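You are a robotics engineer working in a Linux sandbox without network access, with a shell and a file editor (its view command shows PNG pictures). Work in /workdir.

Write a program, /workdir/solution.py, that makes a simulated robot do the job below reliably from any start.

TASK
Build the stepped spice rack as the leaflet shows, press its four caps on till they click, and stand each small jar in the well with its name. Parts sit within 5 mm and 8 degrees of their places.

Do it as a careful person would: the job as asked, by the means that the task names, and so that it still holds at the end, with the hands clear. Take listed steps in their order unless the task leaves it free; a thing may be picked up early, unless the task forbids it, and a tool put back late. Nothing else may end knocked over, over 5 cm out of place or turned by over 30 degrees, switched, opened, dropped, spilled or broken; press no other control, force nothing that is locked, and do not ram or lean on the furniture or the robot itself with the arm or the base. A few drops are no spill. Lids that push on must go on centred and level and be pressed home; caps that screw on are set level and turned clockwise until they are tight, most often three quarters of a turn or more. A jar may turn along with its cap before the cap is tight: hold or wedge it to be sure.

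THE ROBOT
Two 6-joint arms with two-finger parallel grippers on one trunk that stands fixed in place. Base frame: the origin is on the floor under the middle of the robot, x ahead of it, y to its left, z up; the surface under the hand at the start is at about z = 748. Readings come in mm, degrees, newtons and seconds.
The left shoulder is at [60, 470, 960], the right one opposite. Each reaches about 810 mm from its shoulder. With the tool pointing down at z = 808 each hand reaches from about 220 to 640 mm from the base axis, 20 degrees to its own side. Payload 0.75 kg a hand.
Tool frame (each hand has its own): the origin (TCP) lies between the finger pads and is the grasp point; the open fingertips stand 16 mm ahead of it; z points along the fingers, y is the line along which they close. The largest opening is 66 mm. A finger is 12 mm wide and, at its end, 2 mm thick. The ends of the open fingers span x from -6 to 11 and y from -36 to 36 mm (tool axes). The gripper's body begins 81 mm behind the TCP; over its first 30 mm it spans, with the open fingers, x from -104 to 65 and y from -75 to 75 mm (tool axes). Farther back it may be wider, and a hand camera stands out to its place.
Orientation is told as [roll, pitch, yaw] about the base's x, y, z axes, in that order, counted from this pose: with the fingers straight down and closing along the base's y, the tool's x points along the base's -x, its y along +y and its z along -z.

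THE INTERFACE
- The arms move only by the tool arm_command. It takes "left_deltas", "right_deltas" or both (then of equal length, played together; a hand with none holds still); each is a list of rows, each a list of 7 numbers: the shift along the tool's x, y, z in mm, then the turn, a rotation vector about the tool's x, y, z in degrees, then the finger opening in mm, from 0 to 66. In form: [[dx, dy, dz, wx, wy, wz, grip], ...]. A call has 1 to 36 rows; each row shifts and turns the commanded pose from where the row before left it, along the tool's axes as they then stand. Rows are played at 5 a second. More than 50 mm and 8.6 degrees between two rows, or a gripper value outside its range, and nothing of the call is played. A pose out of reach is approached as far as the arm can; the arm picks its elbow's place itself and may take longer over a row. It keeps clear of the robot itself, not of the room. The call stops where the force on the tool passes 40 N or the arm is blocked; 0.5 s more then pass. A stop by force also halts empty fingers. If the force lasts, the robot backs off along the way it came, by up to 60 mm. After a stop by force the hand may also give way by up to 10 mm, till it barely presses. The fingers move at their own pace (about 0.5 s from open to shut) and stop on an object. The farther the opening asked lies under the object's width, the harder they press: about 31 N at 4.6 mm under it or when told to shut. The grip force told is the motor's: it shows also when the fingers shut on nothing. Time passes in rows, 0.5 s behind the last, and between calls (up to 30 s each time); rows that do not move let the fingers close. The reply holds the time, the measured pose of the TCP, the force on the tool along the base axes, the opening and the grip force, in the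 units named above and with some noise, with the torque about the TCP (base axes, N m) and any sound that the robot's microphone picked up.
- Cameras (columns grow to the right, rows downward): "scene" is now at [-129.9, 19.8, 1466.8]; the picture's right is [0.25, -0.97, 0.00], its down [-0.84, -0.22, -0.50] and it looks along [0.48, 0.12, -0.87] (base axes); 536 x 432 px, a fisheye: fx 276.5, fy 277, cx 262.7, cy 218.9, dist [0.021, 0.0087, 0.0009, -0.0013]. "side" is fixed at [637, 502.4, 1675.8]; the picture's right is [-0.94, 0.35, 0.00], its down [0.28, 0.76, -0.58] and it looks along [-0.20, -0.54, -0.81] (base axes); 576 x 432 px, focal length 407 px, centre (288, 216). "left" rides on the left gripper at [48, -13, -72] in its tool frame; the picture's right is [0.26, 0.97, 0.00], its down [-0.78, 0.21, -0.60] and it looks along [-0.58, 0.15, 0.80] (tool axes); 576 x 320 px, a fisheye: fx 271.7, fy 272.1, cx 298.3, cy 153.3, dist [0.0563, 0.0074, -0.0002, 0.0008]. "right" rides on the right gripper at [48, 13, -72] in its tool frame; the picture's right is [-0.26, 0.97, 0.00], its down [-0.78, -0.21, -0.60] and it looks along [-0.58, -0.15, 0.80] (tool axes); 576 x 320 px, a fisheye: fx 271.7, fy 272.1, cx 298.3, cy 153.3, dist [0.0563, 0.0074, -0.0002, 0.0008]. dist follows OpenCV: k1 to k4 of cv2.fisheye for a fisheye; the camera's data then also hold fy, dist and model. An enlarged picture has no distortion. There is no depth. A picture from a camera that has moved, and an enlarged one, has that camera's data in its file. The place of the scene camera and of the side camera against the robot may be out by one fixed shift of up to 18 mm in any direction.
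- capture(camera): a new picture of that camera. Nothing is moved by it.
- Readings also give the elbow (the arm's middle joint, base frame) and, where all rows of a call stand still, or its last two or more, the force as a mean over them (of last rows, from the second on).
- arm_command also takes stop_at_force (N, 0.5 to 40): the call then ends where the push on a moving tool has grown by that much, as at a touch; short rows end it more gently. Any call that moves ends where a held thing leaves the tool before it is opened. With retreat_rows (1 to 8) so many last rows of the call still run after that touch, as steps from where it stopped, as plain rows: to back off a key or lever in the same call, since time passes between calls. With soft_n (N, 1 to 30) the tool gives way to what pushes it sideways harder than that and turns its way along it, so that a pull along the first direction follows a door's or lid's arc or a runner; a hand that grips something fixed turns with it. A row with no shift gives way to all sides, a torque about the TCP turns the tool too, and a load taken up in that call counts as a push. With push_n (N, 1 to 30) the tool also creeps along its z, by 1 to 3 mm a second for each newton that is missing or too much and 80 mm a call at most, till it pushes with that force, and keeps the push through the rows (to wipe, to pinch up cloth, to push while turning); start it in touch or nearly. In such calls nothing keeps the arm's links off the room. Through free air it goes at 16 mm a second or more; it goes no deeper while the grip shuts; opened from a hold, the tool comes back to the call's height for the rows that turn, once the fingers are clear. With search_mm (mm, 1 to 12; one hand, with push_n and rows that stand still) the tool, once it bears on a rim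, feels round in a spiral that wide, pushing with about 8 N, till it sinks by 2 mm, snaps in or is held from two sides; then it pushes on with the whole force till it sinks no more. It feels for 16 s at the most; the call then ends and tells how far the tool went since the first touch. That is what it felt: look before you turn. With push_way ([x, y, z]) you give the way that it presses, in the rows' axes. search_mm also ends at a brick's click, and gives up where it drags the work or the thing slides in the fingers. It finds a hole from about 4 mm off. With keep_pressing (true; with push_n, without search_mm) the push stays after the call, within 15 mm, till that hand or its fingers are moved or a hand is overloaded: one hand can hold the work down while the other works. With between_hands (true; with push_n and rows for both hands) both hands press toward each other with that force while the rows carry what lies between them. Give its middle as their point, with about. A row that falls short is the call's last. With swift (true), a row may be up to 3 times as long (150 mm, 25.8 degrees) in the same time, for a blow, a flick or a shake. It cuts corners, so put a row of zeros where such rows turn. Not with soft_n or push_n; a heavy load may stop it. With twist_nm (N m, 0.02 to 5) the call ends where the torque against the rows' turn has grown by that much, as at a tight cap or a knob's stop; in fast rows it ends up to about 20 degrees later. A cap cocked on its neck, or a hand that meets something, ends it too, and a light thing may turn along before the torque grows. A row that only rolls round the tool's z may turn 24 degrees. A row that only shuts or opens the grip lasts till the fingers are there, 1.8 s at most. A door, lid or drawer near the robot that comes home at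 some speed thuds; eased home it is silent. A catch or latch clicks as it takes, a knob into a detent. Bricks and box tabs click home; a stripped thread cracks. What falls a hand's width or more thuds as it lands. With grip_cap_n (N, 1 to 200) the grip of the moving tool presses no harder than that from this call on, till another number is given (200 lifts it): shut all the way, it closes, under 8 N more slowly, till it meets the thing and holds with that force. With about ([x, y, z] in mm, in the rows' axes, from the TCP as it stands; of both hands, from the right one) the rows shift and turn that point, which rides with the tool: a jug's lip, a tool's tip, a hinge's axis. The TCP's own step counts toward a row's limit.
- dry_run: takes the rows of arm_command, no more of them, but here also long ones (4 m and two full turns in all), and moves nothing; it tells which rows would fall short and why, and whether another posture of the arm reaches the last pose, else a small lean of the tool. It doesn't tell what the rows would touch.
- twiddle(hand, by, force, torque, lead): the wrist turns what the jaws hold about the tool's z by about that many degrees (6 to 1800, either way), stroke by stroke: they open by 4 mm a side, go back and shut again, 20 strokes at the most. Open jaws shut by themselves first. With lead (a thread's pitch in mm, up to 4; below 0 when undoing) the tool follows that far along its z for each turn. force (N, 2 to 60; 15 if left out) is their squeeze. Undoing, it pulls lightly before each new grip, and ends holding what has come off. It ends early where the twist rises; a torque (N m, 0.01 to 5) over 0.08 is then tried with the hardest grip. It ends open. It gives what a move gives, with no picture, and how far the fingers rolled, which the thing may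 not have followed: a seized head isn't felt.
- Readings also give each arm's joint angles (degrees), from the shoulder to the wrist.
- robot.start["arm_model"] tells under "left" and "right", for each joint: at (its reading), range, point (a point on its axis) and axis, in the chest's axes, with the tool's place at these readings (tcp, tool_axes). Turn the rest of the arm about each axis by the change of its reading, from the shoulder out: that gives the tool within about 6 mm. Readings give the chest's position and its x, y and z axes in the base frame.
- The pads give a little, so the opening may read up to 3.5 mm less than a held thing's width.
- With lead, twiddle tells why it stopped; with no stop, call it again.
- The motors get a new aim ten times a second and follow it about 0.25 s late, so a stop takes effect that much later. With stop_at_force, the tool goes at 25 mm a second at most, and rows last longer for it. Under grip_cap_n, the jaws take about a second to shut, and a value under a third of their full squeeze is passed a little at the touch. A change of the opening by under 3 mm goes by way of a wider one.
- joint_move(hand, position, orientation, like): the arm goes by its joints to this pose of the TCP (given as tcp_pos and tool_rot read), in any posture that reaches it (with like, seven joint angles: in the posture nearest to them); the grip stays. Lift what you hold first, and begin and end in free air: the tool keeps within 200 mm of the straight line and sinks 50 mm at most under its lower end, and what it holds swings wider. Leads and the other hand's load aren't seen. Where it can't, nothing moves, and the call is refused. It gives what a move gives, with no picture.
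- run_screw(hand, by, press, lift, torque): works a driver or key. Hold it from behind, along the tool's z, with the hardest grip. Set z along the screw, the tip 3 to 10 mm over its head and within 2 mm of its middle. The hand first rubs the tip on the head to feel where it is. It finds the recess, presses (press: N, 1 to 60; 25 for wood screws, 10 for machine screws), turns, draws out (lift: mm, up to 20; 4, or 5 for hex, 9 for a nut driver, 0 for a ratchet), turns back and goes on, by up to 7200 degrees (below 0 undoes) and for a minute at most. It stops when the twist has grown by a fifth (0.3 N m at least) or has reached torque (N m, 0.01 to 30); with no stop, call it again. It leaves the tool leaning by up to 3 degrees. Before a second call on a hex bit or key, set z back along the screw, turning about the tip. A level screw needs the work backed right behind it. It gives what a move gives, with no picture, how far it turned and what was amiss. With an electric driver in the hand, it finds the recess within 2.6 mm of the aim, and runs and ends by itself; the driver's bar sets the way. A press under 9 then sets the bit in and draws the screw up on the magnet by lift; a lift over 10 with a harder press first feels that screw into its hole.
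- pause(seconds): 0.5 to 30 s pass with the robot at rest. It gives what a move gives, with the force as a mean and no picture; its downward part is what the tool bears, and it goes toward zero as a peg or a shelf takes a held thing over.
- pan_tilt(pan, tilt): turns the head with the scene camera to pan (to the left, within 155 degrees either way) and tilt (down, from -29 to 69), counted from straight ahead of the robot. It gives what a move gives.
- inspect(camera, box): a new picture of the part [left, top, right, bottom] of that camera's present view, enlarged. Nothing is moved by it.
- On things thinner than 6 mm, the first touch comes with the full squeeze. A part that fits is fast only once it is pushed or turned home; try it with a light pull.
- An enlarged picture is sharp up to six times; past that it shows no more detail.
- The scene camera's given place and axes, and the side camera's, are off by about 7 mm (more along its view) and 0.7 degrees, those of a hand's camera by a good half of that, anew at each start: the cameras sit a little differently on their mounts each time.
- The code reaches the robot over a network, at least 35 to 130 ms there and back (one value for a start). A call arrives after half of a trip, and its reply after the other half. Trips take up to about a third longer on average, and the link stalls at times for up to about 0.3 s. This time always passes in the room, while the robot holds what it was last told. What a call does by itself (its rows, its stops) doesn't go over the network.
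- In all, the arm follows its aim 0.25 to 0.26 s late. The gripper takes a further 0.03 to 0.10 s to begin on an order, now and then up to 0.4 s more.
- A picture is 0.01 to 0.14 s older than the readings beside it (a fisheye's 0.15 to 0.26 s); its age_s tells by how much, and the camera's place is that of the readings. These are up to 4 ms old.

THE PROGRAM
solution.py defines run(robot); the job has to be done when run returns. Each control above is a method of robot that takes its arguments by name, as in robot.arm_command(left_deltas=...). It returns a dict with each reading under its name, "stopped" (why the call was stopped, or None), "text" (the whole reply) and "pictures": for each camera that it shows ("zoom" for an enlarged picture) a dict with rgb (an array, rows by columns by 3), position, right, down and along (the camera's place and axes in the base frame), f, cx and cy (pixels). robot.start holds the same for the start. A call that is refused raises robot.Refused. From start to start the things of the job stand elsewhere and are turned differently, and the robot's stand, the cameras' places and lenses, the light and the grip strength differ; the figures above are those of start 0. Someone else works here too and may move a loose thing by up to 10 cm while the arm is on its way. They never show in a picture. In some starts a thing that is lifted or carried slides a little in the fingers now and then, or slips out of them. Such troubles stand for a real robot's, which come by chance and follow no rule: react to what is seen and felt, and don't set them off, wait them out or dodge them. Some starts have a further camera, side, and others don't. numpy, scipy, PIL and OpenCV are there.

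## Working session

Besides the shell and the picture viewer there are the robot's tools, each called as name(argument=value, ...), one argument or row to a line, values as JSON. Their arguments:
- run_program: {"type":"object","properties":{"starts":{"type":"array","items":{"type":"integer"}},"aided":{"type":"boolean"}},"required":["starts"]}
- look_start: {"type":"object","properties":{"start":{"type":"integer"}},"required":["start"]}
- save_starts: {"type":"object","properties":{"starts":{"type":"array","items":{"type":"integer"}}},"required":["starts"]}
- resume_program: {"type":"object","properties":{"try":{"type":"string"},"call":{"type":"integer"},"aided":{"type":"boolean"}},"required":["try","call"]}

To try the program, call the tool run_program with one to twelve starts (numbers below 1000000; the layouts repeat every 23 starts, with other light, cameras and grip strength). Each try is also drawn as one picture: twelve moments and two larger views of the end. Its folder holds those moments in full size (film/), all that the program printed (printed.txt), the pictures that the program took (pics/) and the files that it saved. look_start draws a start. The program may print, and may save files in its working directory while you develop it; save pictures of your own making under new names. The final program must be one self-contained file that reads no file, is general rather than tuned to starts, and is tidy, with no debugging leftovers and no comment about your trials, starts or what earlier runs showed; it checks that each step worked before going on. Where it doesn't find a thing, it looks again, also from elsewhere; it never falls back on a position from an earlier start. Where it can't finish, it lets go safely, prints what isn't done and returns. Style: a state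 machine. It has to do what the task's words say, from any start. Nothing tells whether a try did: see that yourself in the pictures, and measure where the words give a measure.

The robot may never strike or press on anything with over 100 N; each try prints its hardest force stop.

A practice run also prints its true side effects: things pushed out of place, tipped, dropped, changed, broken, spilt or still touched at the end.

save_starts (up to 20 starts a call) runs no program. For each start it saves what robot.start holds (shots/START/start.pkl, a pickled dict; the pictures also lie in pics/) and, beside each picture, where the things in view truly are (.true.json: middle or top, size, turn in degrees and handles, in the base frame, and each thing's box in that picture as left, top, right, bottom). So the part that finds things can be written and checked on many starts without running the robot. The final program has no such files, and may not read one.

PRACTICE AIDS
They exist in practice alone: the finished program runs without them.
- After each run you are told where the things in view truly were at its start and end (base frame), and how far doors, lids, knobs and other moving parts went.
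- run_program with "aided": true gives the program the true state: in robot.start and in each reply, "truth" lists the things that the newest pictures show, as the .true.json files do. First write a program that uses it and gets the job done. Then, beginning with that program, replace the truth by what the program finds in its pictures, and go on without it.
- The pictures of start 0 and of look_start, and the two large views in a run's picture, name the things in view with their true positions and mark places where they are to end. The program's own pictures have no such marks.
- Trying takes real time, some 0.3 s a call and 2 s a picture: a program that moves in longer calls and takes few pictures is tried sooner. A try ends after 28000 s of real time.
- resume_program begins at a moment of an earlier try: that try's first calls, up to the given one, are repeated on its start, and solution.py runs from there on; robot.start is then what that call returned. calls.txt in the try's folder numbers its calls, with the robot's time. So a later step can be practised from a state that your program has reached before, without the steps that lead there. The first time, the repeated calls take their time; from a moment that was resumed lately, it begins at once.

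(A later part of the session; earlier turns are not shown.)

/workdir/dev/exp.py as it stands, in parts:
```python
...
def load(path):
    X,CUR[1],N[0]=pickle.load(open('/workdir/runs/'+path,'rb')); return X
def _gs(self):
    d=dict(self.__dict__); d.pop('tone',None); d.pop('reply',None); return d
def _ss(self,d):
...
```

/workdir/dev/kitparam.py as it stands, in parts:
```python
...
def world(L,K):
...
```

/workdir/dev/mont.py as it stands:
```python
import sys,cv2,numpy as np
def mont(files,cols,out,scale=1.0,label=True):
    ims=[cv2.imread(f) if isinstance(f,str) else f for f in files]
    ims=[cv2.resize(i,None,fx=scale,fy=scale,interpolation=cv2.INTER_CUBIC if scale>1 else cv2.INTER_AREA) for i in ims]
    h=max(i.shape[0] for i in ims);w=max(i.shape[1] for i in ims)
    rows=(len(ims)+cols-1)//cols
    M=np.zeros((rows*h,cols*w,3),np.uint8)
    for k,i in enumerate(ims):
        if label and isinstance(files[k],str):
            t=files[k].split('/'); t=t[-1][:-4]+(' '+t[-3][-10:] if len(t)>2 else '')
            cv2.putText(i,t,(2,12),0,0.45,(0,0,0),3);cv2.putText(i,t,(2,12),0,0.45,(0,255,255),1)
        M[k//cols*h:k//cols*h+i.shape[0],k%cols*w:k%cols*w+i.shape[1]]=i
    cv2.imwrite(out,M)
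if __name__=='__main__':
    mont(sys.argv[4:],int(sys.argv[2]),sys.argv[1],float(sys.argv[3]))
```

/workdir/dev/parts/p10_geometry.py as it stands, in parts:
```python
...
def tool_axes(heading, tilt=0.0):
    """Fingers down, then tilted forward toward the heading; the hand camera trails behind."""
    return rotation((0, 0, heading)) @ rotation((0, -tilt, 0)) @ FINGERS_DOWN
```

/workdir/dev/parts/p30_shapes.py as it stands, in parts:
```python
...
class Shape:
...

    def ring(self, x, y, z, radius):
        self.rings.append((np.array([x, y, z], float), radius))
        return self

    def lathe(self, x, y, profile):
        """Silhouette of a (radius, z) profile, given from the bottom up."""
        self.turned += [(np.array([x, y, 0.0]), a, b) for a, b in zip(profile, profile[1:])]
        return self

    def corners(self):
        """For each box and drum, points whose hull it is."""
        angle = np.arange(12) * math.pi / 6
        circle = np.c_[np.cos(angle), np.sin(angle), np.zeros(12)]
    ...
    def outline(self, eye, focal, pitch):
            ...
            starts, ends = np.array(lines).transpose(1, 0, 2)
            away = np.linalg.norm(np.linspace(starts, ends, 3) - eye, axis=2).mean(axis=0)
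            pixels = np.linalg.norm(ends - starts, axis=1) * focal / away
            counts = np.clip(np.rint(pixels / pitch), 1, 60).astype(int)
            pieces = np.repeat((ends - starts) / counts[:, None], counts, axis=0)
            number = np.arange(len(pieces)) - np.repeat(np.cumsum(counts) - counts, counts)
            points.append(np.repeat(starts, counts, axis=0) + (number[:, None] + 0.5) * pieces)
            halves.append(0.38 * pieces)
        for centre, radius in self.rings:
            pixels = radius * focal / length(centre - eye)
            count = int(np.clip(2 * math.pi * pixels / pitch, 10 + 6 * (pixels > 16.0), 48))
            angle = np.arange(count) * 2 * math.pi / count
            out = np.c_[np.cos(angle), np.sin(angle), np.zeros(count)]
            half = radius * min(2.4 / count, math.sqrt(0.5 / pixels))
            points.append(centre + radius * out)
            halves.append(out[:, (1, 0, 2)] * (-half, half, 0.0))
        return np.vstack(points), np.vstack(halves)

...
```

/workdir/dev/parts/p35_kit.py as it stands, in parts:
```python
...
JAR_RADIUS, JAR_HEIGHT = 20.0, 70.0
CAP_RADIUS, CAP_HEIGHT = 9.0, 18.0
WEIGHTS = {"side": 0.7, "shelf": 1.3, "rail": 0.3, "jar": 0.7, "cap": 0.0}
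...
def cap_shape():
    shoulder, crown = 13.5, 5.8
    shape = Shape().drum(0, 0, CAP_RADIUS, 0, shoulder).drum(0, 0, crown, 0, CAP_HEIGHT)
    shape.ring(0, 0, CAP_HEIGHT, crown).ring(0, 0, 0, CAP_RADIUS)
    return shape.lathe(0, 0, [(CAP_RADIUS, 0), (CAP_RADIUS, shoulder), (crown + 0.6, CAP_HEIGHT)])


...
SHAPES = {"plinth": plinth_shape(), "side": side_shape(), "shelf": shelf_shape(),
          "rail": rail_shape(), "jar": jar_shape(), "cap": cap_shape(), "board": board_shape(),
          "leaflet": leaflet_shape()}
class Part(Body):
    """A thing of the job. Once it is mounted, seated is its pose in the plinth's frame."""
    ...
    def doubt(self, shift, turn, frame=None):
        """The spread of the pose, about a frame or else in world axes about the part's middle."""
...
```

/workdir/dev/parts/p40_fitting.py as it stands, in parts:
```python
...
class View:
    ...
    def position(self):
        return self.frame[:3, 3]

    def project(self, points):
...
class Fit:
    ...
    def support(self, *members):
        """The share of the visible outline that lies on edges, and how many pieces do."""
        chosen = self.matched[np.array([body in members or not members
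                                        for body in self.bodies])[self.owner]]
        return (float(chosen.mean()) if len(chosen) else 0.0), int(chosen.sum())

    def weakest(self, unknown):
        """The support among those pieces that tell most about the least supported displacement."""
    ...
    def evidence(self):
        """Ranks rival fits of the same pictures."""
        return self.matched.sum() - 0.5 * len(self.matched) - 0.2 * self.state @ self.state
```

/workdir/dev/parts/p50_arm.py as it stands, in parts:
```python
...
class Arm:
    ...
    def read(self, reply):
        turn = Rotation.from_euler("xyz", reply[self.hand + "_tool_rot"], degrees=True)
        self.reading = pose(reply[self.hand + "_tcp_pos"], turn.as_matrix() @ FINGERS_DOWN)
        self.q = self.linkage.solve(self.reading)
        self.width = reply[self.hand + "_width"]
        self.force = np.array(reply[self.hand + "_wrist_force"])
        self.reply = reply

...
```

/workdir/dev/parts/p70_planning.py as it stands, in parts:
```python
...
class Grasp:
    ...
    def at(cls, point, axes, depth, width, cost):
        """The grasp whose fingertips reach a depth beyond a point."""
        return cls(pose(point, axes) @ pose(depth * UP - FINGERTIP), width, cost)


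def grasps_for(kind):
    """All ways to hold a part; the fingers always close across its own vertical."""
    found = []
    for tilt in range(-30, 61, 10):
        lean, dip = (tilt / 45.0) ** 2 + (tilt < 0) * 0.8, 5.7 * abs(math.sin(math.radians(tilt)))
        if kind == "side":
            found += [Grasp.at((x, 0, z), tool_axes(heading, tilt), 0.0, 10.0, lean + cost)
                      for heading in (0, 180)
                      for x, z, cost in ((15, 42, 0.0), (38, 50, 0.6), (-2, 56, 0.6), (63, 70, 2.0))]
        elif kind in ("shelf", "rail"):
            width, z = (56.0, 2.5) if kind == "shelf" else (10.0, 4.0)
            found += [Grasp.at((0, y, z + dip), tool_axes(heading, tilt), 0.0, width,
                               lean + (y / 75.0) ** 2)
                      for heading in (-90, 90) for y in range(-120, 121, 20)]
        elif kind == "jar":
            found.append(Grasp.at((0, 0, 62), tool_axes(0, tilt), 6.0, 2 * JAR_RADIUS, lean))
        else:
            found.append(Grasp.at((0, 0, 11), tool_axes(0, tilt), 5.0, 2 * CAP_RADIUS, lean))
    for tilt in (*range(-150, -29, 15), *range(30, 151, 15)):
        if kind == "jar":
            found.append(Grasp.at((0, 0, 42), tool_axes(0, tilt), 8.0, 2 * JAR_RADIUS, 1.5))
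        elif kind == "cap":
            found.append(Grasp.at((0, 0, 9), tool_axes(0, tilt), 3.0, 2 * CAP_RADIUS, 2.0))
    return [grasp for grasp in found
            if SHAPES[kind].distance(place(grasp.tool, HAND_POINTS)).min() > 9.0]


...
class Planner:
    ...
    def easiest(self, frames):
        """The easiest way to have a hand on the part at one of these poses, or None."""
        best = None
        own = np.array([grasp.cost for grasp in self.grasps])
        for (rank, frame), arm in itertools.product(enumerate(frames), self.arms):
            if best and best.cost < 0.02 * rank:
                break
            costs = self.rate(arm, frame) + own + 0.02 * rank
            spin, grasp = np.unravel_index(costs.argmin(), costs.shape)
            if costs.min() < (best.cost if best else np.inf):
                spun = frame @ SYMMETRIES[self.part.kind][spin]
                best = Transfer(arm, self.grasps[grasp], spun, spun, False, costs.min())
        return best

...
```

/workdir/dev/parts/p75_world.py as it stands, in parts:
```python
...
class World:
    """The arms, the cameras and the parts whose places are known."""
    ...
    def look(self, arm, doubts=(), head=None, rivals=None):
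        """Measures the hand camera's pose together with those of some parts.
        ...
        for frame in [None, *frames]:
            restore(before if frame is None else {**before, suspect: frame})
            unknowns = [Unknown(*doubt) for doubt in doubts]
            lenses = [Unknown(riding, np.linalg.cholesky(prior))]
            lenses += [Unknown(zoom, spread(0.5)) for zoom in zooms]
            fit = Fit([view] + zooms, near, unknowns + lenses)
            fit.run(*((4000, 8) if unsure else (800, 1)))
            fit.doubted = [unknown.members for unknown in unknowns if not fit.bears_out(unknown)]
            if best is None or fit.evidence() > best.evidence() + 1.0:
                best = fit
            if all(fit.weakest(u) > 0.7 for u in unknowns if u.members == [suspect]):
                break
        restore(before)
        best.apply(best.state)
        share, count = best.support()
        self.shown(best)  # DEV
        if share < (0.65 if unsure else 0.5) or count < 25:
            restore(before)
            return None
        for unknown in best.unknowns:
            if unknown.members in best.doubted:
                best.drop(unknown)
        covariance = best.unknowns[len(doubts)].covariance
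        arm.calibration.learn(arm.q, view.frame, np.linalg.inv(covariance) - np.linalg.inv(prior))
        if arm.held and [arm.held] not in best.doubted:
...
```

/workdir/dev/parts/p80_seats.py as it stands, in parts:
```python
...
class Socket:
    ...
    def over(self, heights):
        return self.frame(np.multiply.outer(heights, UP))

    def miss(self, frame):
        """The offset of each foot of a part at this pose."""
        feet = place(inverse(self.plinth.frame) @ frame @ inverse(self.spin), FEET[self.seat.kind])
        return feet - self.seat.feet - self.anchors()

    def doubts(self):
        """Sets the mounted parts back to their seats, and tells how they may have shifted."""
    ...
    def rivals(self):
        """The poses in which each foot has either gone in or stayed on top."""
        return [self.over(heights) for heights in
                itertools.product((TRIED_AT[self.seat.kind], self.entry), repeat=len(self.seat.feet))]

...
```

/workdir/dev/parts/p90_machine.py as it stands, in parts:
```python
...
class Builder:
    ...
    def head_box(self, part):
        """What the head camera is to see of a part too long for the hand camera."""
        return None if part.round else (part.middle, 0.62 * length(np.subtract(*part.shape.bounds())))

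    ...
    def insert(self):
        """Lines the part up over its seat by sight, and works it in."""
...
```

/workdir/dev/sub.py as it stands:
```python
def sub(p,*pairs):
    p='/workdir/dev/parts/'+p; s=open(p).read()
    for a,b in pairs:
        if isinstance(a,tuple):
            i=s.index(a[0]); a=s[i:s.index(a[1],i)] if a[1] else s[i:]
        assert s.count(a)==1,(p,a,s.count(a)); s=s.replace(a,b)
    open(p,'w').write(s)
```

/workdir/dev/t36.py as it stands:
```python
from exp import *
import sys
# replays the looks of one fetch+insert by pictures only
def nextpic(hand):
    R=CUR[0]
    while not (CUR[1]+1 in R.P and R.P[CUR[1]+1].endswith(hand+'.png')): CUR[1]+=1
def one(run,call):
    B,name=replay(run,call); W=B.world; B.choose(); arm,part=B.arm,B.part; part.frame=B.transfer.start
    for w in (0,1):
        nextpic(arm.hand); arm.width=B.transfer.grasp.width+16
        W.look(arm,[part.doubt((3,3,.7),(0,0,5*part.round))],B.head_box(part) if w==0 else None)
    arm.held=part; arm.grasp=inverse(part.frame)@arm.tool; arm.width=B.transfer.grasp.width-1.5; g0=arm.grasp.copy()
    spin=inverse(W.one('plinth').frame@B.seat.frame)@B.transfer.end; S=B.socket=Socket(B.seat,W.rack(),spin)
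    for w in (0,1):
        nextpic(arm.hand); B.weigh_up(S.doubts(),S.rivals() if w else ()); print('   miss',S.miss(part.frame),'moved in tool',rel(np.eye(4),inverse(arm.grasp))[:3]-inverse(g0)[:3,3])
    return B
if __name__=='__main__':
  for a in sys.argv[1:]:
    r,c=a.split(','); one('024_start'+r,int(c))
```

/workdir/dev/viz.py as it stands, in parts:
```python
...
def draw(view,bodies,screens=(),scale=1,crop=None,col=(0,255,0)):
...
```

View /workdir/start0/pics/000_scene.png

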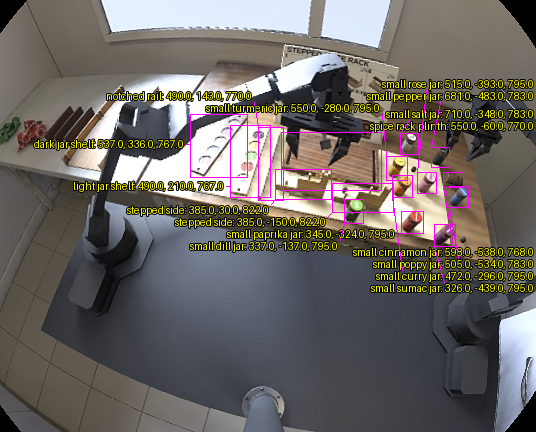

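```bash
cd /workdir; cat dev/t35.py; cat dev/t24.py; echo; grep -n -B12 -A6 'STAYS' runs/024_start18/log.txt | sed -n 1,60p | cut -c1-220; grep -n 'choose\|STAYS' runs/024_start4/log.txt | cut -c1-120 | head -40
```

```text
from data import *
import sys,time
R=FakeRobot(); W=World(R); arms=W.arms
for arg in sys.argv[1:]:
    s,*d=map(int,arg.split(',')); P=[p for p in layout(s) if p.kind in('board','plinth','leaflet')]+[W.stand]; pl=[p for p in P if p.kind=='plinth'][0]; out=[]; t0=time.time()
    d=(d+[0,0,0])[:3]; pl.frame=nudged(pl.frame,np.array([d[0],d[1],0,0,0,d[2]]))
    for seat in leaflet_seats():
        p=Part(seat.kind,pl.frame@seat.frame); t=Planner(arms,p,P).easiest([p.frame]); P.append(p)
        if not t or t.cost>2.5: out.append('%s %s'%(seat.name[:4],'%s%.0f'%(t.arm.hand[0],t.cost) if t else 'FAIL'))
    print(arg,'(%d,%d,%d)'%(*pl.position[:2],yaw_of(pl.frame)),'%.1fs'%(time.time()-t0),', '.join(out),flush=True)
from data import *
import sys,time
R=FakeRobot(); W=World(R); arms=W.arms
for arg in sys.argv[1:]:
    s,*d=map(int,arg.split(',')); P=layout(s)+[W.stand]; pl=[p for p in P if p.kind=='plinth'][0]; out=[]; t0=time.time()
    if d: pl.frame=shifted(pl.frame,(*d,0))
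    for seat in leaflet_seats():
        name=seat.name; G=pl.frame@seat.frame; C=[p for p in P if p.name==name and not p.mounted]
        if not C: P.append(Part('cap',G)); P[-1].seated=G; continue
        rs=[(Planner(arms,p,[o for o in P if o is not p]).route(G),p) for p in sorted(C,key=lambda p:length(p.position-G[:3,3]))[:2]]
        ok=[(r,p) for r,p in rs if r]
        if ok:
            r,p=min(ok,key=lambda e:e[0][0].cost); c=r[0].cost-5*len(r)
            if c>3.5 or len(r)>2 or (len(r)>1 and not p.round): out.append('%s %s%.0f'%(name[:4],''.join(t.arm.hand[0] for t in r),c))
        else:
            p=rs[0][1]; pp=Planner(arms,p,[o for o in P if o is not p]); a=min(pp.rate(a,p.frame).min() for a in arms); b=min(pp.rate(a,G).min() for a in arms)
            out.append('%s FAIL(%.0f,%.0f)'%(name[:4],a,b))
        p.frame=G; p.seated=G
    print(arg,'(%d,%d,%d)'%(*pl.position[:2],yaw_of(pl.frame)),', '.join(out),flush=True)

25-  width 9.0
26-[carry call 53 t 152 cpu 97 real 409]
27-[insert call 54 t 156 cpu 97 real 416]
28-   look 18 sup 0.94 574 | side 0.92 107 w0.78 (0.1 -1.2 0.3 -0.1 -0.1 0.4) | plinth 0.96 88 w0.88 (0 0 0 0 0 0.1) | cam (1.3 2.6 -1.3 -0.2 0.2 0)
29-  hover miss 0 [[-0.1, 1.0, -0.4], [-0.0, 1.0, -0.2]]
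30-  hover miss 0 [[-0.4, -0.6, -0.2], [-0.4, -0.6, -0.2]]
31-  felt [[-0.8, 1.1, 3.8], [-0.8, 0.7, 4.4]]
32-   look 19 sup 0.92 514 | side 0.89 80 w0.66 (-0.3 -0.1 -0.1 -0.1 -1.1 -0.2) | plinth 0.88 81 w0.74 (-0.1 -0.3 0 0 0 -0.1) | cam (0.4 -0.2 -0.1 0 0 0.1)
33-  IN? True [[-0.1, 0.7, 5.5], [-0.1, 0.5, 3.3]]
34-  sunk [[-0.4, 1.3, -1.1], [-0.4, 1.0, -1.1]]
35-[release call 62 t 169 cpu 100 real 453]
36-   look 20 sup 0.90 606 | side 0.85 140 w0.69 (-0.7 1.0 -0.3 0.2 -0.3 0.2) | plinth 0.82 87 w0.68 (-0.1 0.1 0 0 0 0.1) | cam (-0.1 0.1 0 0 0 0)
37:  STAYS [[0.1, 1.2, 0.1], [0.1, 1.1, -0.8]]
38-[choose call 67 t 172 cpu 104 real 466]
39-STEP right side cost 9.9 [('right', 527.0, -60.0)] grasp [-0.  0. 73.] tilt 10
40-[fetch call 67 t 172 cpu 104 real 466]
41-   look 21 sup 0.84 492 | side 0.85 153 w0.81 (-0.2 -0.1 0.2 0 0 -0.2) | cam (0.1 -1.6 0.7 0.2 -0.1 -0.2)
42-     near turmeric 1.00 of 11 [-0.66 -1.82  0.  ]
43-     near curry 0.89 of 45 [-0.06 -0.07  0.  ]
--
46-  width 9.2
47-[carry call 76 t 196 cpu 105 real 495]
48-[insert call 77 t 201 cpu 106 real 502]
49-   look 23 sup 0.81 457 | side 0.79 78 w0.62 (0 0.1 -2.8 1.1 1.2 -0.3) | plinth 0.96 114 w0.91 (-0.3 0.4 0 0 0 0) | cam (1.1 1.0 0.7 -0.1 0 0.3)
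50-  hover miss 1 [[-1.5, 1.5, -1.6], [-1.5, 1.3, -0.9]]
51-  hover miss 1 [[0.2, -0.5, -1.8], [0.3, -0.2, -1.1]]
52-  felt [[-0.1, 0.6, 7.6], [-0.1, 0.8, 6.5]]
53-   look 24 sup 0.80 355 | side 0.76 54 w0.70 (2.3 0.5 -1.8 -0.3 1.9 -0.2) | plinth 0.94 103 w0.84 (-0.7 -0.4 0 0 0 -0.1) | cam (-0.1 -0.3 -0.5 -0.1 0.1 0)
54-  IN? True [[1.1, -0.1, 7.1], [1.1, 0.3, 5.8]]
55-  sunk [[0.1, -0.6, -1.3], [0.1, -0.2, -1.3]]
56-[release call 85 t 217 cpu 112 real 545]
57-   look 25 sup 0.78 485 | side 0.71 126 w0.32 (-0.1 -0.3 0.1 0 -0.2 -0.1) | plinth 0.91 111 w0.82 (0.1 -0.2 0 0 0 -0.1) | cam (0.4 0 0.4 0 0 0)
58:  STAYS [[0.2, -0.2, 12.4], [0.2, -0.1, 11.9]]
59-[choose call 90 t 221 cpu 115 real 560]
60-STEP right side cost 5.5 [('right', 526.0, -60.0)] grasp [11.  0. 59.] tilt 30
61-[fetch call 90 t 221 cpu 116 real 560]
62-   look 26 sup 0.79 486 | side 0.64 84 w0.43 (0.4 -0.3 -1.3 -0.1 0 0) | cam (-0.4 -0.2 0 0 -0.1 0)
63-     near cinnamon 0.76 of 49 [-0.06 -0.02  0.  ]
64-   look 27 sup 0.78 214 | side 0.65 68 w0.48 (-0.5 0.2 -0.3 0 0 -0.1) | cam (0 0 -0.5 0.1 0 0)
--
66-  width 9.3
67-[carry call 97 t 234 cpu 117 real 584]
68-[insert call 98 t 236 cpu 117 real 586]
69-   look 28 sup 0.85 385 | side 0.85 62 w0.53 (1.2 0 -0.5 0.4 1.6 -0.3) | plinth 0.93 96 w0.85 (0 0.3 0 0 0 0.1) | cam (0 0 -0.2 -0.1 -0.1 0)
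70-  hover miss 0 [[1.2, -0.9, 0.1], [1.2, -0.3, -0.1]]
71-  hover miss 0 [[-1.1, 0.9, -1.4], [-1.0, 0.9, -1.5]]
72-  felt [[-0.8, 0.1, 4.1], [-0.8, 0.5, 4.9]]
73-   look 29 sup 0.84 304 | side 0.81 38 w0.49 (0.1 0 -0.2 0.1 0.5 0.1) | plinth 0.97 98 w0.94 (0.2 -0.2 0 0 0 -0.2) | cam (0 -0.1 -0.1 0 -0.1 0)
74-  IN? True [[-0.4, 0.6, 4.0], [-0.4, 0.2, 5.8]]
75-  sunk [[-0.2, 0.6, -1.4], [-0.2, 0.5, -1.2]]
76-[release call 106 t 253 cpu 124 real 636]
77-   look 30 sup 0.83 415 | side 0.74 86 w0.61 (0.7 0 -0.7 -0.1 -0.5 0.1) | plinth 0.97 97 w0.93 (0.1 -0.1 0 0 0 0.1) | cam (-0.1 0.1 0.3 0 0.1 0)
78:  STAYS [[1.0, -0.1, -0.1], [1.0, -0.1, -1.3]]
79-[choose call 111 t 257 cpu 128 real 650]
80-STEP light shelf cost 5.0 [('left', 484.0, 85.0)] grasp [ 0. -2. 21.] tilt 10
81-[fetch call 111 t 257 cpu 128 real 650]
82-   look 31 sup 0.90 647 | light shelf 0.94 222 w0.82 (-0.1 0 0 0.1 0.1 0) | cam (-1.0 0.1 -0.1 -0.1 -0.2 -0.2)
83-     near rail 0.82 of 22 [ 0.95 -0.34 -0.24]
84-   look 32 sup 0.91 178 | light shelf 0.92 126 w0.79 (0.3 -0.2 -0.1 0 0 0) | cam (0 -0.8 -0.3 0.1 -0.1 0)
--
20:[choose call 49 t 141 cpu 131 real 455]
38:  STAYS [[-0.3, -0.1, 0.9], [-0.3, 0.2, 0.3]]
39:[choose call 72 t 210 cpu 137 real 558]
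57:  STAYS [[-0.4, 0.1, -0.2], [-0.4, 0.1, -0.0]]
58:[choose call 93 t 251 cpu 146 real 646]
76:  STAYS [[-0.5, 0.2, 0.5], [0.5, 0.3, 0.2]]
77:[choose call 114 t 294 cpu 153 real 743]
94:  STAYS [[0.3, -0.1, -0.0], [-0.6, 0.2, 0.4]]
95:[choose call 134 t 328 cpu 161 real 828]
111:  STAYS [[-0.6, 0.6, 7.5]]
112:[choose call 149 t 351 cpu 163 real 876]
135:[choose call 199 t 472 cpu 217 real 1110]
148:[choose call 212 t 498 cpu 220 real 1159]
157:[choose call 234 t 549 cpu 237 real 1249]
```

```bash
cd /workdir/dev; cat > /tmp/e1.py <<'E'
import sys; sys.path.insert(0,'/workdir/dev')
from sub import sub
sub('p35_kit.py',("CAP_RADIUS, CAP_HEIGHT = 9.0, 18.0","CAP_RADIUS, CAP_HEIGHT = 9.0, 17.0"),("shoulder, crown = 13.5, 5.8","shoulder, crown = 12.6, 6.05"))
sub('p70_planning.py',("Grasp.at((0, 0, 11), tool_axes(0, tilt), 5.0","Grasp.at((0, 0, 10.5), tool_axes(0, tilt), 5.0"),("Grasp.at((0, 0, 9), tool_axes(0, tilt), 3.0","Grasp.at((0, 0, 8.5), tool_axes(0, tilt), 3.0"))
sub('p75_world.py',
("""        best = None
        for frame in [None, *frames]:""","""        best = None
        for frame in [None, *frames]:
            if best and best.merit > 2.05:
                break"""),
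("""            if best is None or fit.evidence() > best.evidence() + 1.0:
                best = fit
            if all(fit.weakest(u) > 0.7 for u in unknowns if u.members == [suspect]):
                break
""","""            fit.merit = 0.1 * (frame is None) + fit.support()[0] + sum(
                fit.support(suspect)[0] + 0.5 * fit.weakest(u)
                for u in unknowns if u.members == [suspect])
            log("      rival %.2f" % fit.merit, *["%.2f %d w%.2f z%.1f" % (*fit.support(suspect), fit.weakest(u), suspect.position[2]) for u in unknowns if u.members == [suspect]], "ev %.0f" % fit.evidence()) if suspect else 0  # DEV
            if best is None or fit.merit > best.merit:
                best = fit
"""),
("or count < 25:","or count < (12 if doubts else 25):"))
E
python3 /tmp/e1.py
python3 - <<'E'
s=open('/workdir/dev/exp.py').read()
s=s.replace("""open('/workdir/runs/'+path,'rb')); return X""","""open('/workdir/runs/'+path,'rb'))
    for p in X[0].world.parts: p.shape=SHAPES[p.kind]
    return X""")
open('/workdir/dev/exp.py','w').write(s)
s=open('/workdir/dev/t36.py').read()
s=s.replace("""    return B
if""","""    arm.held=None; arm.width=B.transfer.grasp.width+16; nextpic(arm.hand); part.frame=S.over(0.0)
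    W.look(arm,[part.doubt(1.0,0.7),*S.doubts()],B.head_box(part),(part,S.rivals()[1:])); print('   stays',S.miss(part.frame))
    return B
if""")
open('/workdir/dev/t36.py','w').write(s)
E
OMP_NUM_THREADS=1 python3 t36.py 18,67 4,134 0,157 0,195 22,149 2>&1 | cut -c1-200
```

```text
STEP right side cost 9.9 [('right', 527.0, -60.0)] grasp [-0.  0. 73.] tilt 10
   look 21 sup 0.83 487 | side 0.83 147 w0.75 (-0.2 -0.1 0.3 0 0 0) | cam (0.1 -1.6 0.7 0.2 -0.1 -0.2)
   look 22 sup 0.80 246 | side 0.81 89 w0.56 (0 -0.2 0 0 0 0) | cam (0.1 0.3 -0.2 0 0 0)
      rival 2.11 0.81 82 w0.75 z800.6 ev 181
   look 23 sup 0.83 470 | side 0.81 82 w0.75 (1.5 1.6 1.1 0.6 1.4 -0.6) | plinth 0.97 117 w0.95 (-0.6 0.5 0 0 0 0) | cam (1.2 1.1 0.6 -0.1 0 0.1)
   miss [[ 2.7  -2.08 30.98]
 [ 2.72 -1.3  33.42]] moved in tool [-0.16  0.06  4.01]
      rival 2.00 0.76 53 w0.63 z774.3 ev 144
      rival 1.92 0.77 54 w0.64 z774.1 ev 145
      rival 1.48 0.59 47 w0.19 z776.2 ev 130
      rival 1.97 0.77 55 w0.73 z774.6 ev 144
      rival 1.53 0.59 48 w0.29 z777.1 ev 131
      rival 1.19 0.37 34 w0.16 z795.8 ev 109
      rival 1.41 0.50 47 w0.29 z787.6 ev 123
      rival 1.38 0.55 48 w0.11 z779.6 ev 123
   look 24 sup 0.83 367 | side 0.76 53 w0.63 (0.1 -0.1 -0.1 -0.2 0 -0.2) | plinth 0.94 103 w0.84 (-0.6 -0.4 0 0 0 -0.1) | cam (-0.2 -0.2 -0.7 -0.1 0 0)
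   miss [[ 1.42 -0.19  6.57]
 [ 1.43  0.44  5.24]] moved in tool [-0.32 -0.27  4.21]
      rival 1.99 0.76 109 w0.69 z768.7 ev 163
      rival 1.54 0.61 88 w0.37 z775.2 ev 146
      rival 1.53 0.62 97 w0.30 z777.5 ev 149
      rival 1.56 0.67 108 w0.26 z779.0 ev 155
   look 25 sup 0.78 458 | side 0.76 109 w0.69 (-0.1 -0.3 0.3 0 -0.3 0) | plinth 0.82 99 w0.67 (0.1 0 0 0 0 0) | cam (-0.2 -0.1 0.7 0.1 -0.1 0.1)
   stays [[ 0.08 -0.28  0.63]
 [ 0.08 -0.29 -0.05]]
STEP left cap of the light shelf cost 5.4 [('left', 440.0, 233.0)] grasp [ 4.  0. 22.] tilt 0
   look 37 sup 0.86 79 | cap 0.96 27 w0.93 (-0.5 -0.7 0 0 0 0) | cam (-0.3 -0.1 1.1 -0.2 0.1 -0.1)
   look 38 sup 0.89 62 | cap 0.88 28 w0.81 (-0.1 0.3 -0.3 0 0 0) | cam (-0.2 0.3 -0.3 -0.1 0 0)
      rival 2.39 0.95 18 w0.83 z848.8 ev 50
   look 39 sup 0.93 110 | cap 0.95 18 w0.83 (0.8 1.0 0.3 -0.1 -0.5 0) | plinth 0.91 69 w0.84 (-0.4 -0.2 0 0 0 0) | side 0.67 6 w0.59 (0 0 0 0.1 0 0) | cam (0.1 -0.4 0.1 0.3 -0.1 0.1)
   miss [[ 0.71  2.41 36.9 ]] moved in tool [-0.05  1.14 -0.81]
      rival 2.44 0.95 18 w0.84 z813.0 ev 40
   look 40 sup 0.98 82 | cap 0.95 18 w0.84 (-0.1 -0.1 0.1 0.1 0 0) | plinth 0.98 45 w0.97 (-0.2 -0.4 0 0 0 -0.2) | side 1.00 7 w1.00 (0 -0.1 0 -0.1 0 0) | cam (0 -0.2 0.1 0.1 0 0.1)
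   miss [[ 0.44 -0.26  1.07]] moved in tool [ 0.08  1.13 -0.92]
      rival 1.98 0.76 16 w0.53 z812.2 ev 64
      rival 2.06 0.85 23 w0.67 z819.9 ev 67
   look 41 sup 0.87 164 | cap 0.85 23 w0.67 (-0.8 0.2 -2.1 0.5 -1.2 0) | plinth 0.86 108 w0.82 (0.7 0.4 0 0 0 0.2) | side 0.76 25 w0.67 (-0.4 -0.6 0 -0.2 0 0.1) | cam (0 0.1 -0.3 -0.1 0 0)
   stays [[-0.6   0.57  7.94]]
STEP left cap of the light shelf cost 8.8 [('left', 489.0, 89.0)] grasp [-4.  0. 22.] tilt 40
   look 43 sup 0.89 218 | cap 1.00 16 w1.00 (1.2 -1.0 -0.4 0 0 0) | cam (1.0 0.4 -0.9 0 0.2 -0.2)
   look 44 sup 0.91 153 | cap 0.97 29 w0.89 (0.2 -0.6 0.2 0 0 0) | cam (-0.3 -0.2 -0.2 0 0 0.1)
      rival 2.16 0.95 19 w0.71 z846.8 ev 55
   look 45 sup 0.75 169 | cap 0.95 19 w0.71 (0.1 0.3 0.4 -0.4 -0.5 0) | plinth 0.81 117 w0.73 (-0.4 0.3 0 0 0 0) | side 0.53 8 w0.49 (0.9 0.1 0 -0.3 0 0) | cam (0.1 0.1 -0.5 0.1 -0.2 0)
   miss [[-0.21  1.48 34.42]] moved in tool [ 0.57  0.86 -0.22]
      rival 2.38 1.00 20 w1.00 z821.9 ev 55
   look 46 sup 0.78 156 | cap 1.00 20 w1.00 (-0.2 -0.1 0.1 0 -0.4 0) | plinth 0.86 108 w0.82 (0.2 -0.9 0 0 0 -0.2) | side 0.00 0 w1.00 (0 0 0 0 0 0) | cam (0 -0.3 0.7 0 0.1 0)
   miss [[-2.46 -1.51  9.49]] moved in tool [ 0.53  0.72 -0.24]
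      rival 1.43 0.42 10 w0.37 z811.6 ev 50
      rival 1.32 0.42 10 w0.34 z822.7 ev 53
   look 47 sup 0.72 166 | cap 0.42 10 w0.37 (-1.7 0.6 -0.8 0 -0.2 0) | plinth 0.86 124 w0.76 (0.3 0.8 0 0 0 0.2) | side 0.77 27 w0.69 (0 0.2 0 0.2 0 0.1) | cam (0.3 0 -0.6 0 0 0)
   stays [[ 0.11 -0.62 -0.  ]]
STEP left cap of the light shelf cost 5.5 [('left', 490.0, 88.0)] grasp [ 2.  0. 23.] tilt 10
   look 55 sup 0.88 140 | cap 1.00 19 w1.00 (-0.4 0.1 0.1 0 0 0) | cam (0.1 -0.8 0 0.3 0 0)
   look 56 sup 0.88 113 | cap 0.95 21 w0.90 (-0.1 -0.1 0.5 0 0 0) | cam (-0.4 0.2 -0.4 0.1 -0.1 0)
      rival 2.43 1.00 19 w1.00 z848.7 ev 79
   look 57 sup 0.83 209 | cap 1.00 19 w1.00 (1.1 0 0.2 -0.1 0 0) | plinth 0.87 115 w0.74 (0.7 0.8 0 0 0 0.3) | side 0.64 9 w0.58 (-0.1 -0.1 0 -0.1 0 0) | cam (0.1 0.7 -0.2 -0.6 -0.2 0)
   miss [[ 3.6   0.59 36.29]] moved in tool [-0.72  0.84 -0.08]
      rival 2.26 0.90 19 w0.78 z815.2 ev 68
   look 58 sup 0.86 165 | cap 0.90 19 w0.78 (0 0 0 0 0 0) | plinth 0.96 85 w0.94 (0.2 0.3 0 0 0 0.1) | side 1.00 8 w1.00 (-0.1 0.1 0 -0.1 0 0) | cam (0.8 -0.6 0.6 0.2 0.2 0.1)
   miss [[1.02 0.41 2.81]] moved in tool [-0.74  0.88 -0.13]
      rival 2.19 0.88 21 w0.77 z812.5 ev 84
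   look 59 sup 0.83 218 | cap 0.88 21 w0.77 (1.8 -0.9 0.1 -0.3 -0.4 0) | plinth 0.86 126 w0.70 (-0.6 0 0 0 0 -0.2) | side 1.00 9 w1.00 (0.1 -0.1 0 0.1 0 0) | cam (-0.9 0.6 -1.2 -0.1 -0.3 -0.1)
   stays [[ 1.59 -0.65  0.12]]
STEP left cap of the light shelf cost 5.4 [('left', 491.0, 165.0)] grasp [ 2.  0. 23.] tilt 10
   look 41 sup 0.81 151 | cap 0.88 21 w0.77 (0 -1.5 -0.9 0 0 0) | cam (1.1 -0.1 -0.2 0.1 0.3 0.1)
   look 42 sup 0.87 91 | cap 0.93 28 w0.88 (0 -0.5 -0.4 0 0 0) | cam (0.1 -0.1 0 0.1 0.2 0)
      rival 2.42 0.94 16 w0.83 z847.1 ev 60
   look 43 sup 0.96 127 | cap 0.94 16 w0.83 (0.2 -1.4 -0.4 0.1 0 0) | plinth 0.97 88 w0.94 (0.4 0.2 0 0 0 0.2) | side 0.92 12 w0.89 (0 0.1 0 0 0 0) | cam (-0.1 -0.2 0.2 -0.3 0 -0.1)
   miss [[ 0.56  0.54 34.74]] moved in tool [-0.13 -1.54  0.04]
      rival 2.57 1.00 17 w1.00 z813.0 ev 51
   look 44 sup 0.97 105 | cap 1.00 17 w1.00 (-0.6 0 0.2 -0.2 -0.9 0) | plinth 0.96 67 w0.89 (0.1 -0.2 0 0 0 0.1) | side 1.00 7 w1.00 (0.1 0.1 0 0.1 0 -0.1) | cam (0 0 0.1 0.1 0.2 0)
   miss [[0.74 0.52 0.56]] moved in tool [-0.17 -1.67 -0.24]
      rival 2.43 0.95 21 w0.87 z813.1 ev 90
   look 45 sup 0.94 193 | cap 0.95 21 w0.87 (0.5 0.3 0.7 -0.1 -0.3 0) | plinth 0.94 137 w0.90 (-0.1 0 0 0 0 -0.1) | side 0.84 41 w0.77 (-0.5 0.2 0 0.3 0 0) | cam (0.1 0.1 -0.2 0 -0.2 0)
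   stays [[0.94 0.24 0.66]]
```

```bash
cd /workdir; cat dev/crop.py; cat dev/viz.py | head -30; sed -n 95,150p runs/024_start4/log.txt | cut -c1-170 | grep -v '^     near'; ls runs/024_start4/pics | sed -n 50,62p
```

```text
import sys,cv2
from mont import mont
out,cols,scale,box=sys.argv[1],int(sys.argv[2]),float(sys.argv[3]),eval(sys.argv[4])
ims=[]
for f in sys.argv[5:]:
    i=cv2.imread(f)[box[1]:box[3],box[0]:box[2]]
    i=cv2.resize(i,None,fx=scale,fy=scale,interpolation=cv2.INTER_CUBIC); cv2.putText(i,f.split('/')[-1][:-4],(2,12),0,.45,(0,255,255),1); ims.append(i)
mont(ims,cols,out)
from raw import *
from mont import mont
np.set_printoptions(linewidth=200,suppress=True,precision=2)
def draw(view,bodies,screens=(),scale=1,crop=None,col=(0,255,0)):
    im=cv2.resize(view.rgb[:,:,::-1],None,fx=scale,fy=scale,interpolation=cv2.INTER_CUBIC).copy()
    if bodies:
        F=Fit([view],bodies,[Unknown(view,spread(1,1))],screens)
        px,al,no,sl,ow=F.probes(view)
        for p,a in zip(px,al):
            A=((p-a*.6+.5)*scale-.5)*16;B=((p+a*.6+.5)*scale-.5)*16
            cv2.line(im,tuple(A.round().astype(int)),tuple(B.round().astype(int)),col,1,cv2.LINE_AA,4)
    if crop is not None: im=im[crop[1]*scale:crop[3]*scale,crop[0]*scale:crop[2]*scale]
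    return im
def ortho(view,origin,ex,ey,rx,ry,res=0.25,grid=10):
    xs=np.arange(rx[0],rx[1],res);ys=np.arange(ry[1],ry[0],-res)
    P=np.array(origin)+xs[None,:,None]*np.array(ex)+ys[:,None,None]*np.array(ey)
    im=view.sample(view.rgb,view.project(P))[:,:,::-1].copy()
    for x in range(int(np.ceil(rx[0]/grid))*grid,int(rx[1]),grid):
        u=int(round((x-rx[0])/res))
        for y in range(int(np.ceil(ry[0]/grid))*grid,int(ry[1]),grid):
            v=int(round((ry[1]-y)/res)); cv2.drawMarker(im,(u,v),(0,255,0),0,5,1)
        if x%(2*grid)==0: cv2.putText(im,str(x),(u-8,12),0,.4,(0,0,255),1)
    for y in range(int(np.ceil(ry[0]/grid))*grid,int(ry[1]),grid):
        cv2.putText(im,str(y),(0,int((ry[1]-y)/res)+4),0,.4,(0,0,255),1)
    return im
def pics(L,kind,h): return [e for e in L if e['kind']==kind and e['h']==h]
def pic(e): return list(e['r']['pictures'].values())[0]
[choose call 134 t 328 cpu 161 real 828]
STEP left cap of the light shelf cost 5.4 [('left', 440.0, 233.0)] grasp [ 4.  0. 22.] tilt 0
[fetch call 134 t 328 cpu 161 real 828]
   look 37 sup 0.85 57 | cap 0.82 18 w0.66 (-0.6 -0.5 -0.6 0 0 0) | cam (-0.5 -0.1 1.2 -0.3 0.1 -0.1)
   look 38 sup 0.82 45 | cap 0.75 24 w0.70 (0.2 -0.1 -0.1 0 0 0) | cam (-0.1 0.2 -0.3 -0.1 0 -0.1)
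  before closing [-0.77  0.33  0.36 -0.07 -0.06  0.25]
  width 16.8
[carry call 140 t 339 cpu 162 real 845]
[insert call 141 t 344 cpu 162 real 853]
   look 39 sup 0.94 115 | cap 0.95 19 w0.84 (-0.1 0.7 2.1 0.2 -4.1 0) | plinth 0.92 73 w0.87 (-0.5 -0.2 0 0 0 -0.1) | side 0.82 9 w0.77 (-0.3 0 0 0.2 0 0) | cam (0.1 -0.3
  hover miss 0 [[0.0, 0.4, -0.6]]
  felt [[1.1, -0.5, 1.6]]
   look 40 sup 0.99 83 | cap 1.00 19 w1.00 (-0.3 0 0.2 0.4 0.8 0) | plinth 0.98 45 w0.94 (-0.2 -0.4 0 0 0 -0.2) | side 1.00 7 w1.00 (0.1 -0.1 0 -0.1 0 0) | cam (0 -0.2 0.
  IN? True [[0.4, -0.3, 1.9]]
[release call 145 t 347 cpu 163 real 866]
   look 41 sup 0.86 157 | cap 0.76 16 w0.57 (-0.7 0.3 -2.5 0.5 -1.2 0) | plinth 0.86 107 w0.82 (0.7 0.4 0 0 0 0.2) | side 0.73 24 w0.65 (-0.3 -0.6 0 -0.2 0 0.1) | cam (-0
  STAYS [[-0.6, 0.6, 7.5]]
[choose call 149 t 351 cpu 163 real 876]
STEP left cap of the light shelf cost 5.4 [('left', 440.0, 233.0)] grasp [ 4.  0. 22.] tilt 0
[fetch call 149 t 351 cpu 164 real 877]
   look 42 sup 0.89 118 | cap 0.64 14 w0.47 (0 -0.7 -1.4 0 0 0) | cam (0 -0.1 0.4 0 -0.1 0.1)
   look 43 sup 0.76 113 | cap 0.47 15 w0.19 (0.5 0.6 0 0 0 0) | cam (-0.3 0 -0.2 0 0 0)
[lose call 154 t 359 cpu 164 real 891]
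[search call 154 t 359 cpu 164 real 891]
   look 44 sup 0.90 278 | cam (1.1 0.1 -0.2 -0.2 0.2 0)
   look 45 sup 0.85 216 | cam (0.2 0 0.4 0 0.2 0)
   look 46 sup 0.91 227 | cam (0.7 0.3 0.1 0 0.2 0)
   look 47 sup 0.91 86 | cam (-0.7 -0.2 -0.3 0.1 0 -0.1)
   look 48 sup 0.95 205 | cam (-0.5 -0.9 0.2 0.2 -0.2 0)
   look 49 sup 0.66 63 | cam (-0.7 0.3 1.2 0.1 0.1 0.1)
   look 50 sup 0.59 35 | cam (0 -0.2 0.2 0.1 0 0)
   look 51 sup 0.78 91 | cam (0.7 -0.6 -1.0 -0.1 -0.1 -0.1)
   look 52 sup 0.88 348 | cam (-0.8 -0.4 0.1 0 -0.1 0.2)
   look 53 sup 0.84 343 | cam (0.6 -1.0 0.2 0.2 0.1 0)
   look 54 sup 0.87 252 | cam (-0.7 0.1 0.2 -0.2 0 0)
   look 55 sup 0.80 288 | cam (-0.5 1.1 -0.4 -0.3 -0.3 0)
   look 56 sup 0.75 249 | cam (0.3 -0.4 0.5 0.2 0.1 0)
   look 57 sup 0.70 179 | cam (0.3 0.3 -0.4 0 0.1 0)
   look 58 sup 0.74 150 | cam (0.3 0.4 0.1 -0.2 0.1 -0.1)
   look 59 sup 0.73 113 | cam (0.4 0.3 0.5 -0.1 0 0.1)
[choose call 199 t 472 cpu 217 real 1110]
STEP left cap of the light shelf cost 11.5 [('right', 271.0, 3.0), ('left', 440.0, 233.0)] grasp [ 4.  0. 22.] tilt 0
[fetch call 199 t 472 cpu 218 real 1111]
   look 60 sup 0.77 95 | cap 0.76 16 w0.69 (1.1 0.1 -0.2 0 0 0) | cam (-0.1 -1.3 -1.4 0.3 -0.1 0.1)
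   look 61 sup 0.68 60 | cap 0.56 18 w0.33 (-0.1 -0.5 -0.3 0 0 0) | cam (0.1 0.2 -0.3 -0.1 0 0)
  before closing [ 0.33 -0.72  0.95  0.32  0.18 -0.16]
  width 17.0
[carry call 205 t 486 cpu 218 real 1133]
   look 62 sup 0.89 66 | cap 0.93 13 w0.67 (-0.7 -0.2 0.2 -0.5 2.8 0) | cam (-1.4 -0.3 -0.6 0.1 0.3 0)
   look 63 sup 0.81 88 | cap 0.71 15 w0.55 (2.3 0.7 0.1 0 -0.1 0) | cam (-0.1 -0.2 0 -0.1 -0.1 0)
[choose call 212 t 498 cpu 220 real 1159]
STEP left cap of the light shelf cost 5.4 [('left', 440.0, 233.0)] grasp [ 4.  0. 22.] tilt 0
[fetch call 212 t 498 cpu 220 real 1159]
046_right.png
050_right.json
050_right.png
053_right.json
053_right.png
055_right.json
055_right.png
058_right.json
058_right.png
061_right.json
061_right.png
063_right.json
063_right.png
```

```bash
cd /workdir/dev; cat > t40.py <<'E'
from t36 import *
LOGFILE[0]=None
F=[]
def sh(self,fit): F.append((fit.views[0],[Part(b.kind,b.frame.copy()) for b in fit.bodies],fit.views[0].frame.copy()))
World.shown=sh
import io,contextlib
with contextlib.redirect_stdout(io.StringIO()): B=one('024_start4',134)
ims=[]
for v,bodies,fr in F[-2:]:
    v.frame=fr; c=v.project(B.part.middle).astype(int); crop=(c[0]-50,c[1]-45,c[0]+50,c[1]+45)
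    ims+= [draw(v,[],scale=5,crop=crop),draw(v,bodies,scale=5,crop=crop)]
mont(ims,2,'/workdir/v/a.png')
E
OMP_NUM_THREADS=1 python3 t40.py
```

```text
(no output)
```

View /workdir/v/a.png

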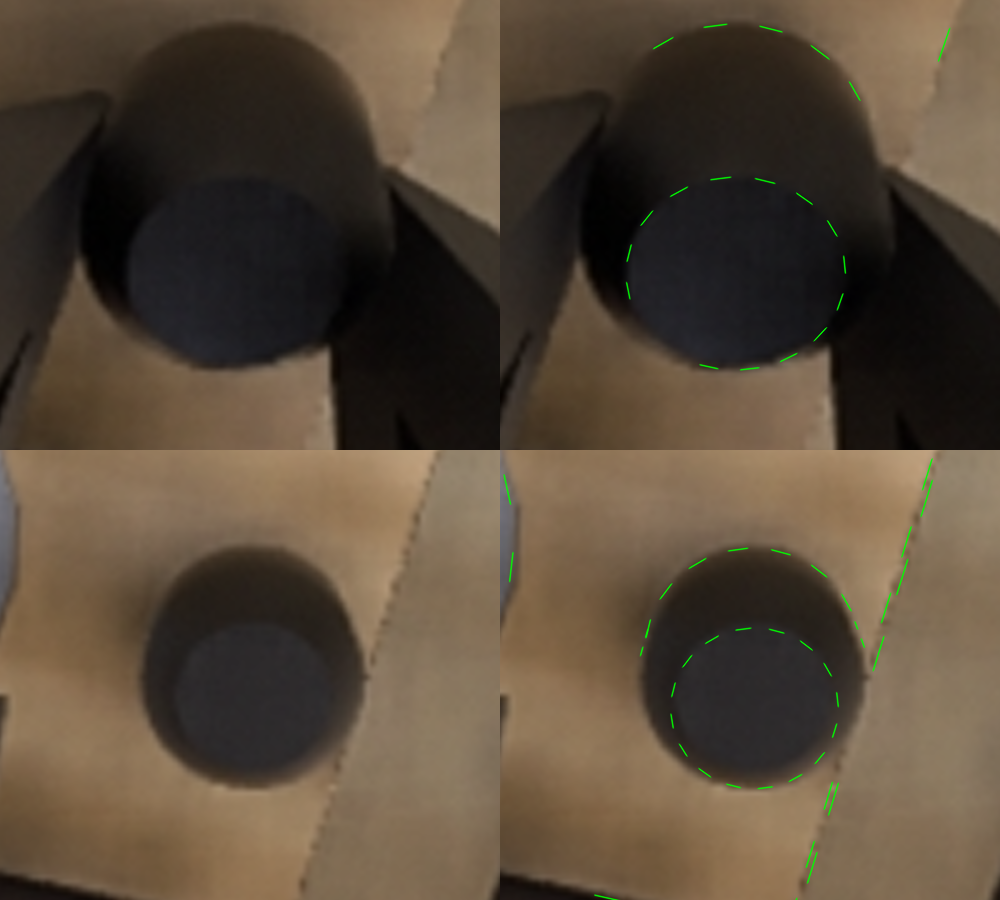

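```bash
cd /workdir/dev; cat > /tmp/e1.py <<'E'
import sys; sys.path.insert(0,'/workdir/dev')
from sub import sub
sub('p30_shapes.py',
("""    def ring(self, x, y, z, radius):
        self.rings.append((np.array([x, y, z], float), radius))
        return self
""","""    def ring(self, x, y, z, radius, faces=None):
        \"\"\"A circular edge; a soft one between two faces shows only where it is the silhouette.\"\"\"
        self.rings.append((np.array([x, y, z], float), radius, faces))
        return self
"""),
("""for a, b in zip(profile, profile[1:])]
        return self
""","""for a, b in zip(profile, profile[1:])]
        steps = np.diff(profile, axis=0)
        for (radius, z), *faces in zip(profile[1:], steps, steps[1:]):
            self.ring(x, y, z, radius, faces)
        return self
"""),
("for centre, radius in self.rings:","for centre, radius, faces in self.rings:"),
("""            half = radius * min(2.4""","""            if faces:
                sight = eye - centre - radius * out
                below, above = (rise * (sight * out).sum(axis=1) > run * sight[:, 2]
                                for run, rise in faces)
                out = out[below != above]
            half = radius * min(2.4"""))
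sub('p35_kit.py',("(crown + 0.6, CAP_HEIGHT)","(crown, CAP_HEIGHT)"))
E
python3 /tmp/e1.py; OMP_NUM_THREADS=1 python3 t40.py; cat t39.py
```

```text
from exp import *
S=pickle.load(open('/workdir/data/caps.pkl','rb'))
def shape(R,H,crown,sh,R0):
    s=Shape().drum(0,0,R0,0,sh).drum(0,0,crown,0,H); s.ring(0,0,H,crown).ring(0,0,0,R0)
    return s.lathe(0,0,[(R0,0),(R,sh),(crown,H)])
def score(p):
    tot=0;n=0;dz=[];sup=[]
    for v,F,s,w in S:
        b=Part('cap',F.copy(),shape=shape(*p)); u=Unknown(b,spread((1.5,1.5,.4),0),b.middle); f=Fit([v],[b],[u]).run(0)
        sl,st=f.measure(6); m,o=f.peaks(st); tot+=(m*np.exp(-.5*(o/.5)**2)).max(1).mean(); dz.append(b.position[2]-round(b.position[2]/12-1/3)*12-4); sup.append(f.support()[0])
    return tot/len(S),np.mean(dz),np.mean(sup)
p=np.array([9,17,5.8,13,9.]); best=score(p); print(best)
for step in(.4,.2,.1):
  for it in range(2):
    for k in range(5):
        for d in(step,-step):
            q=p.copy();q[k]+=d; r=score(q)
            if r[0]>best[0]: p,best=q,r; break
  print(p,np.round(best,3))
```

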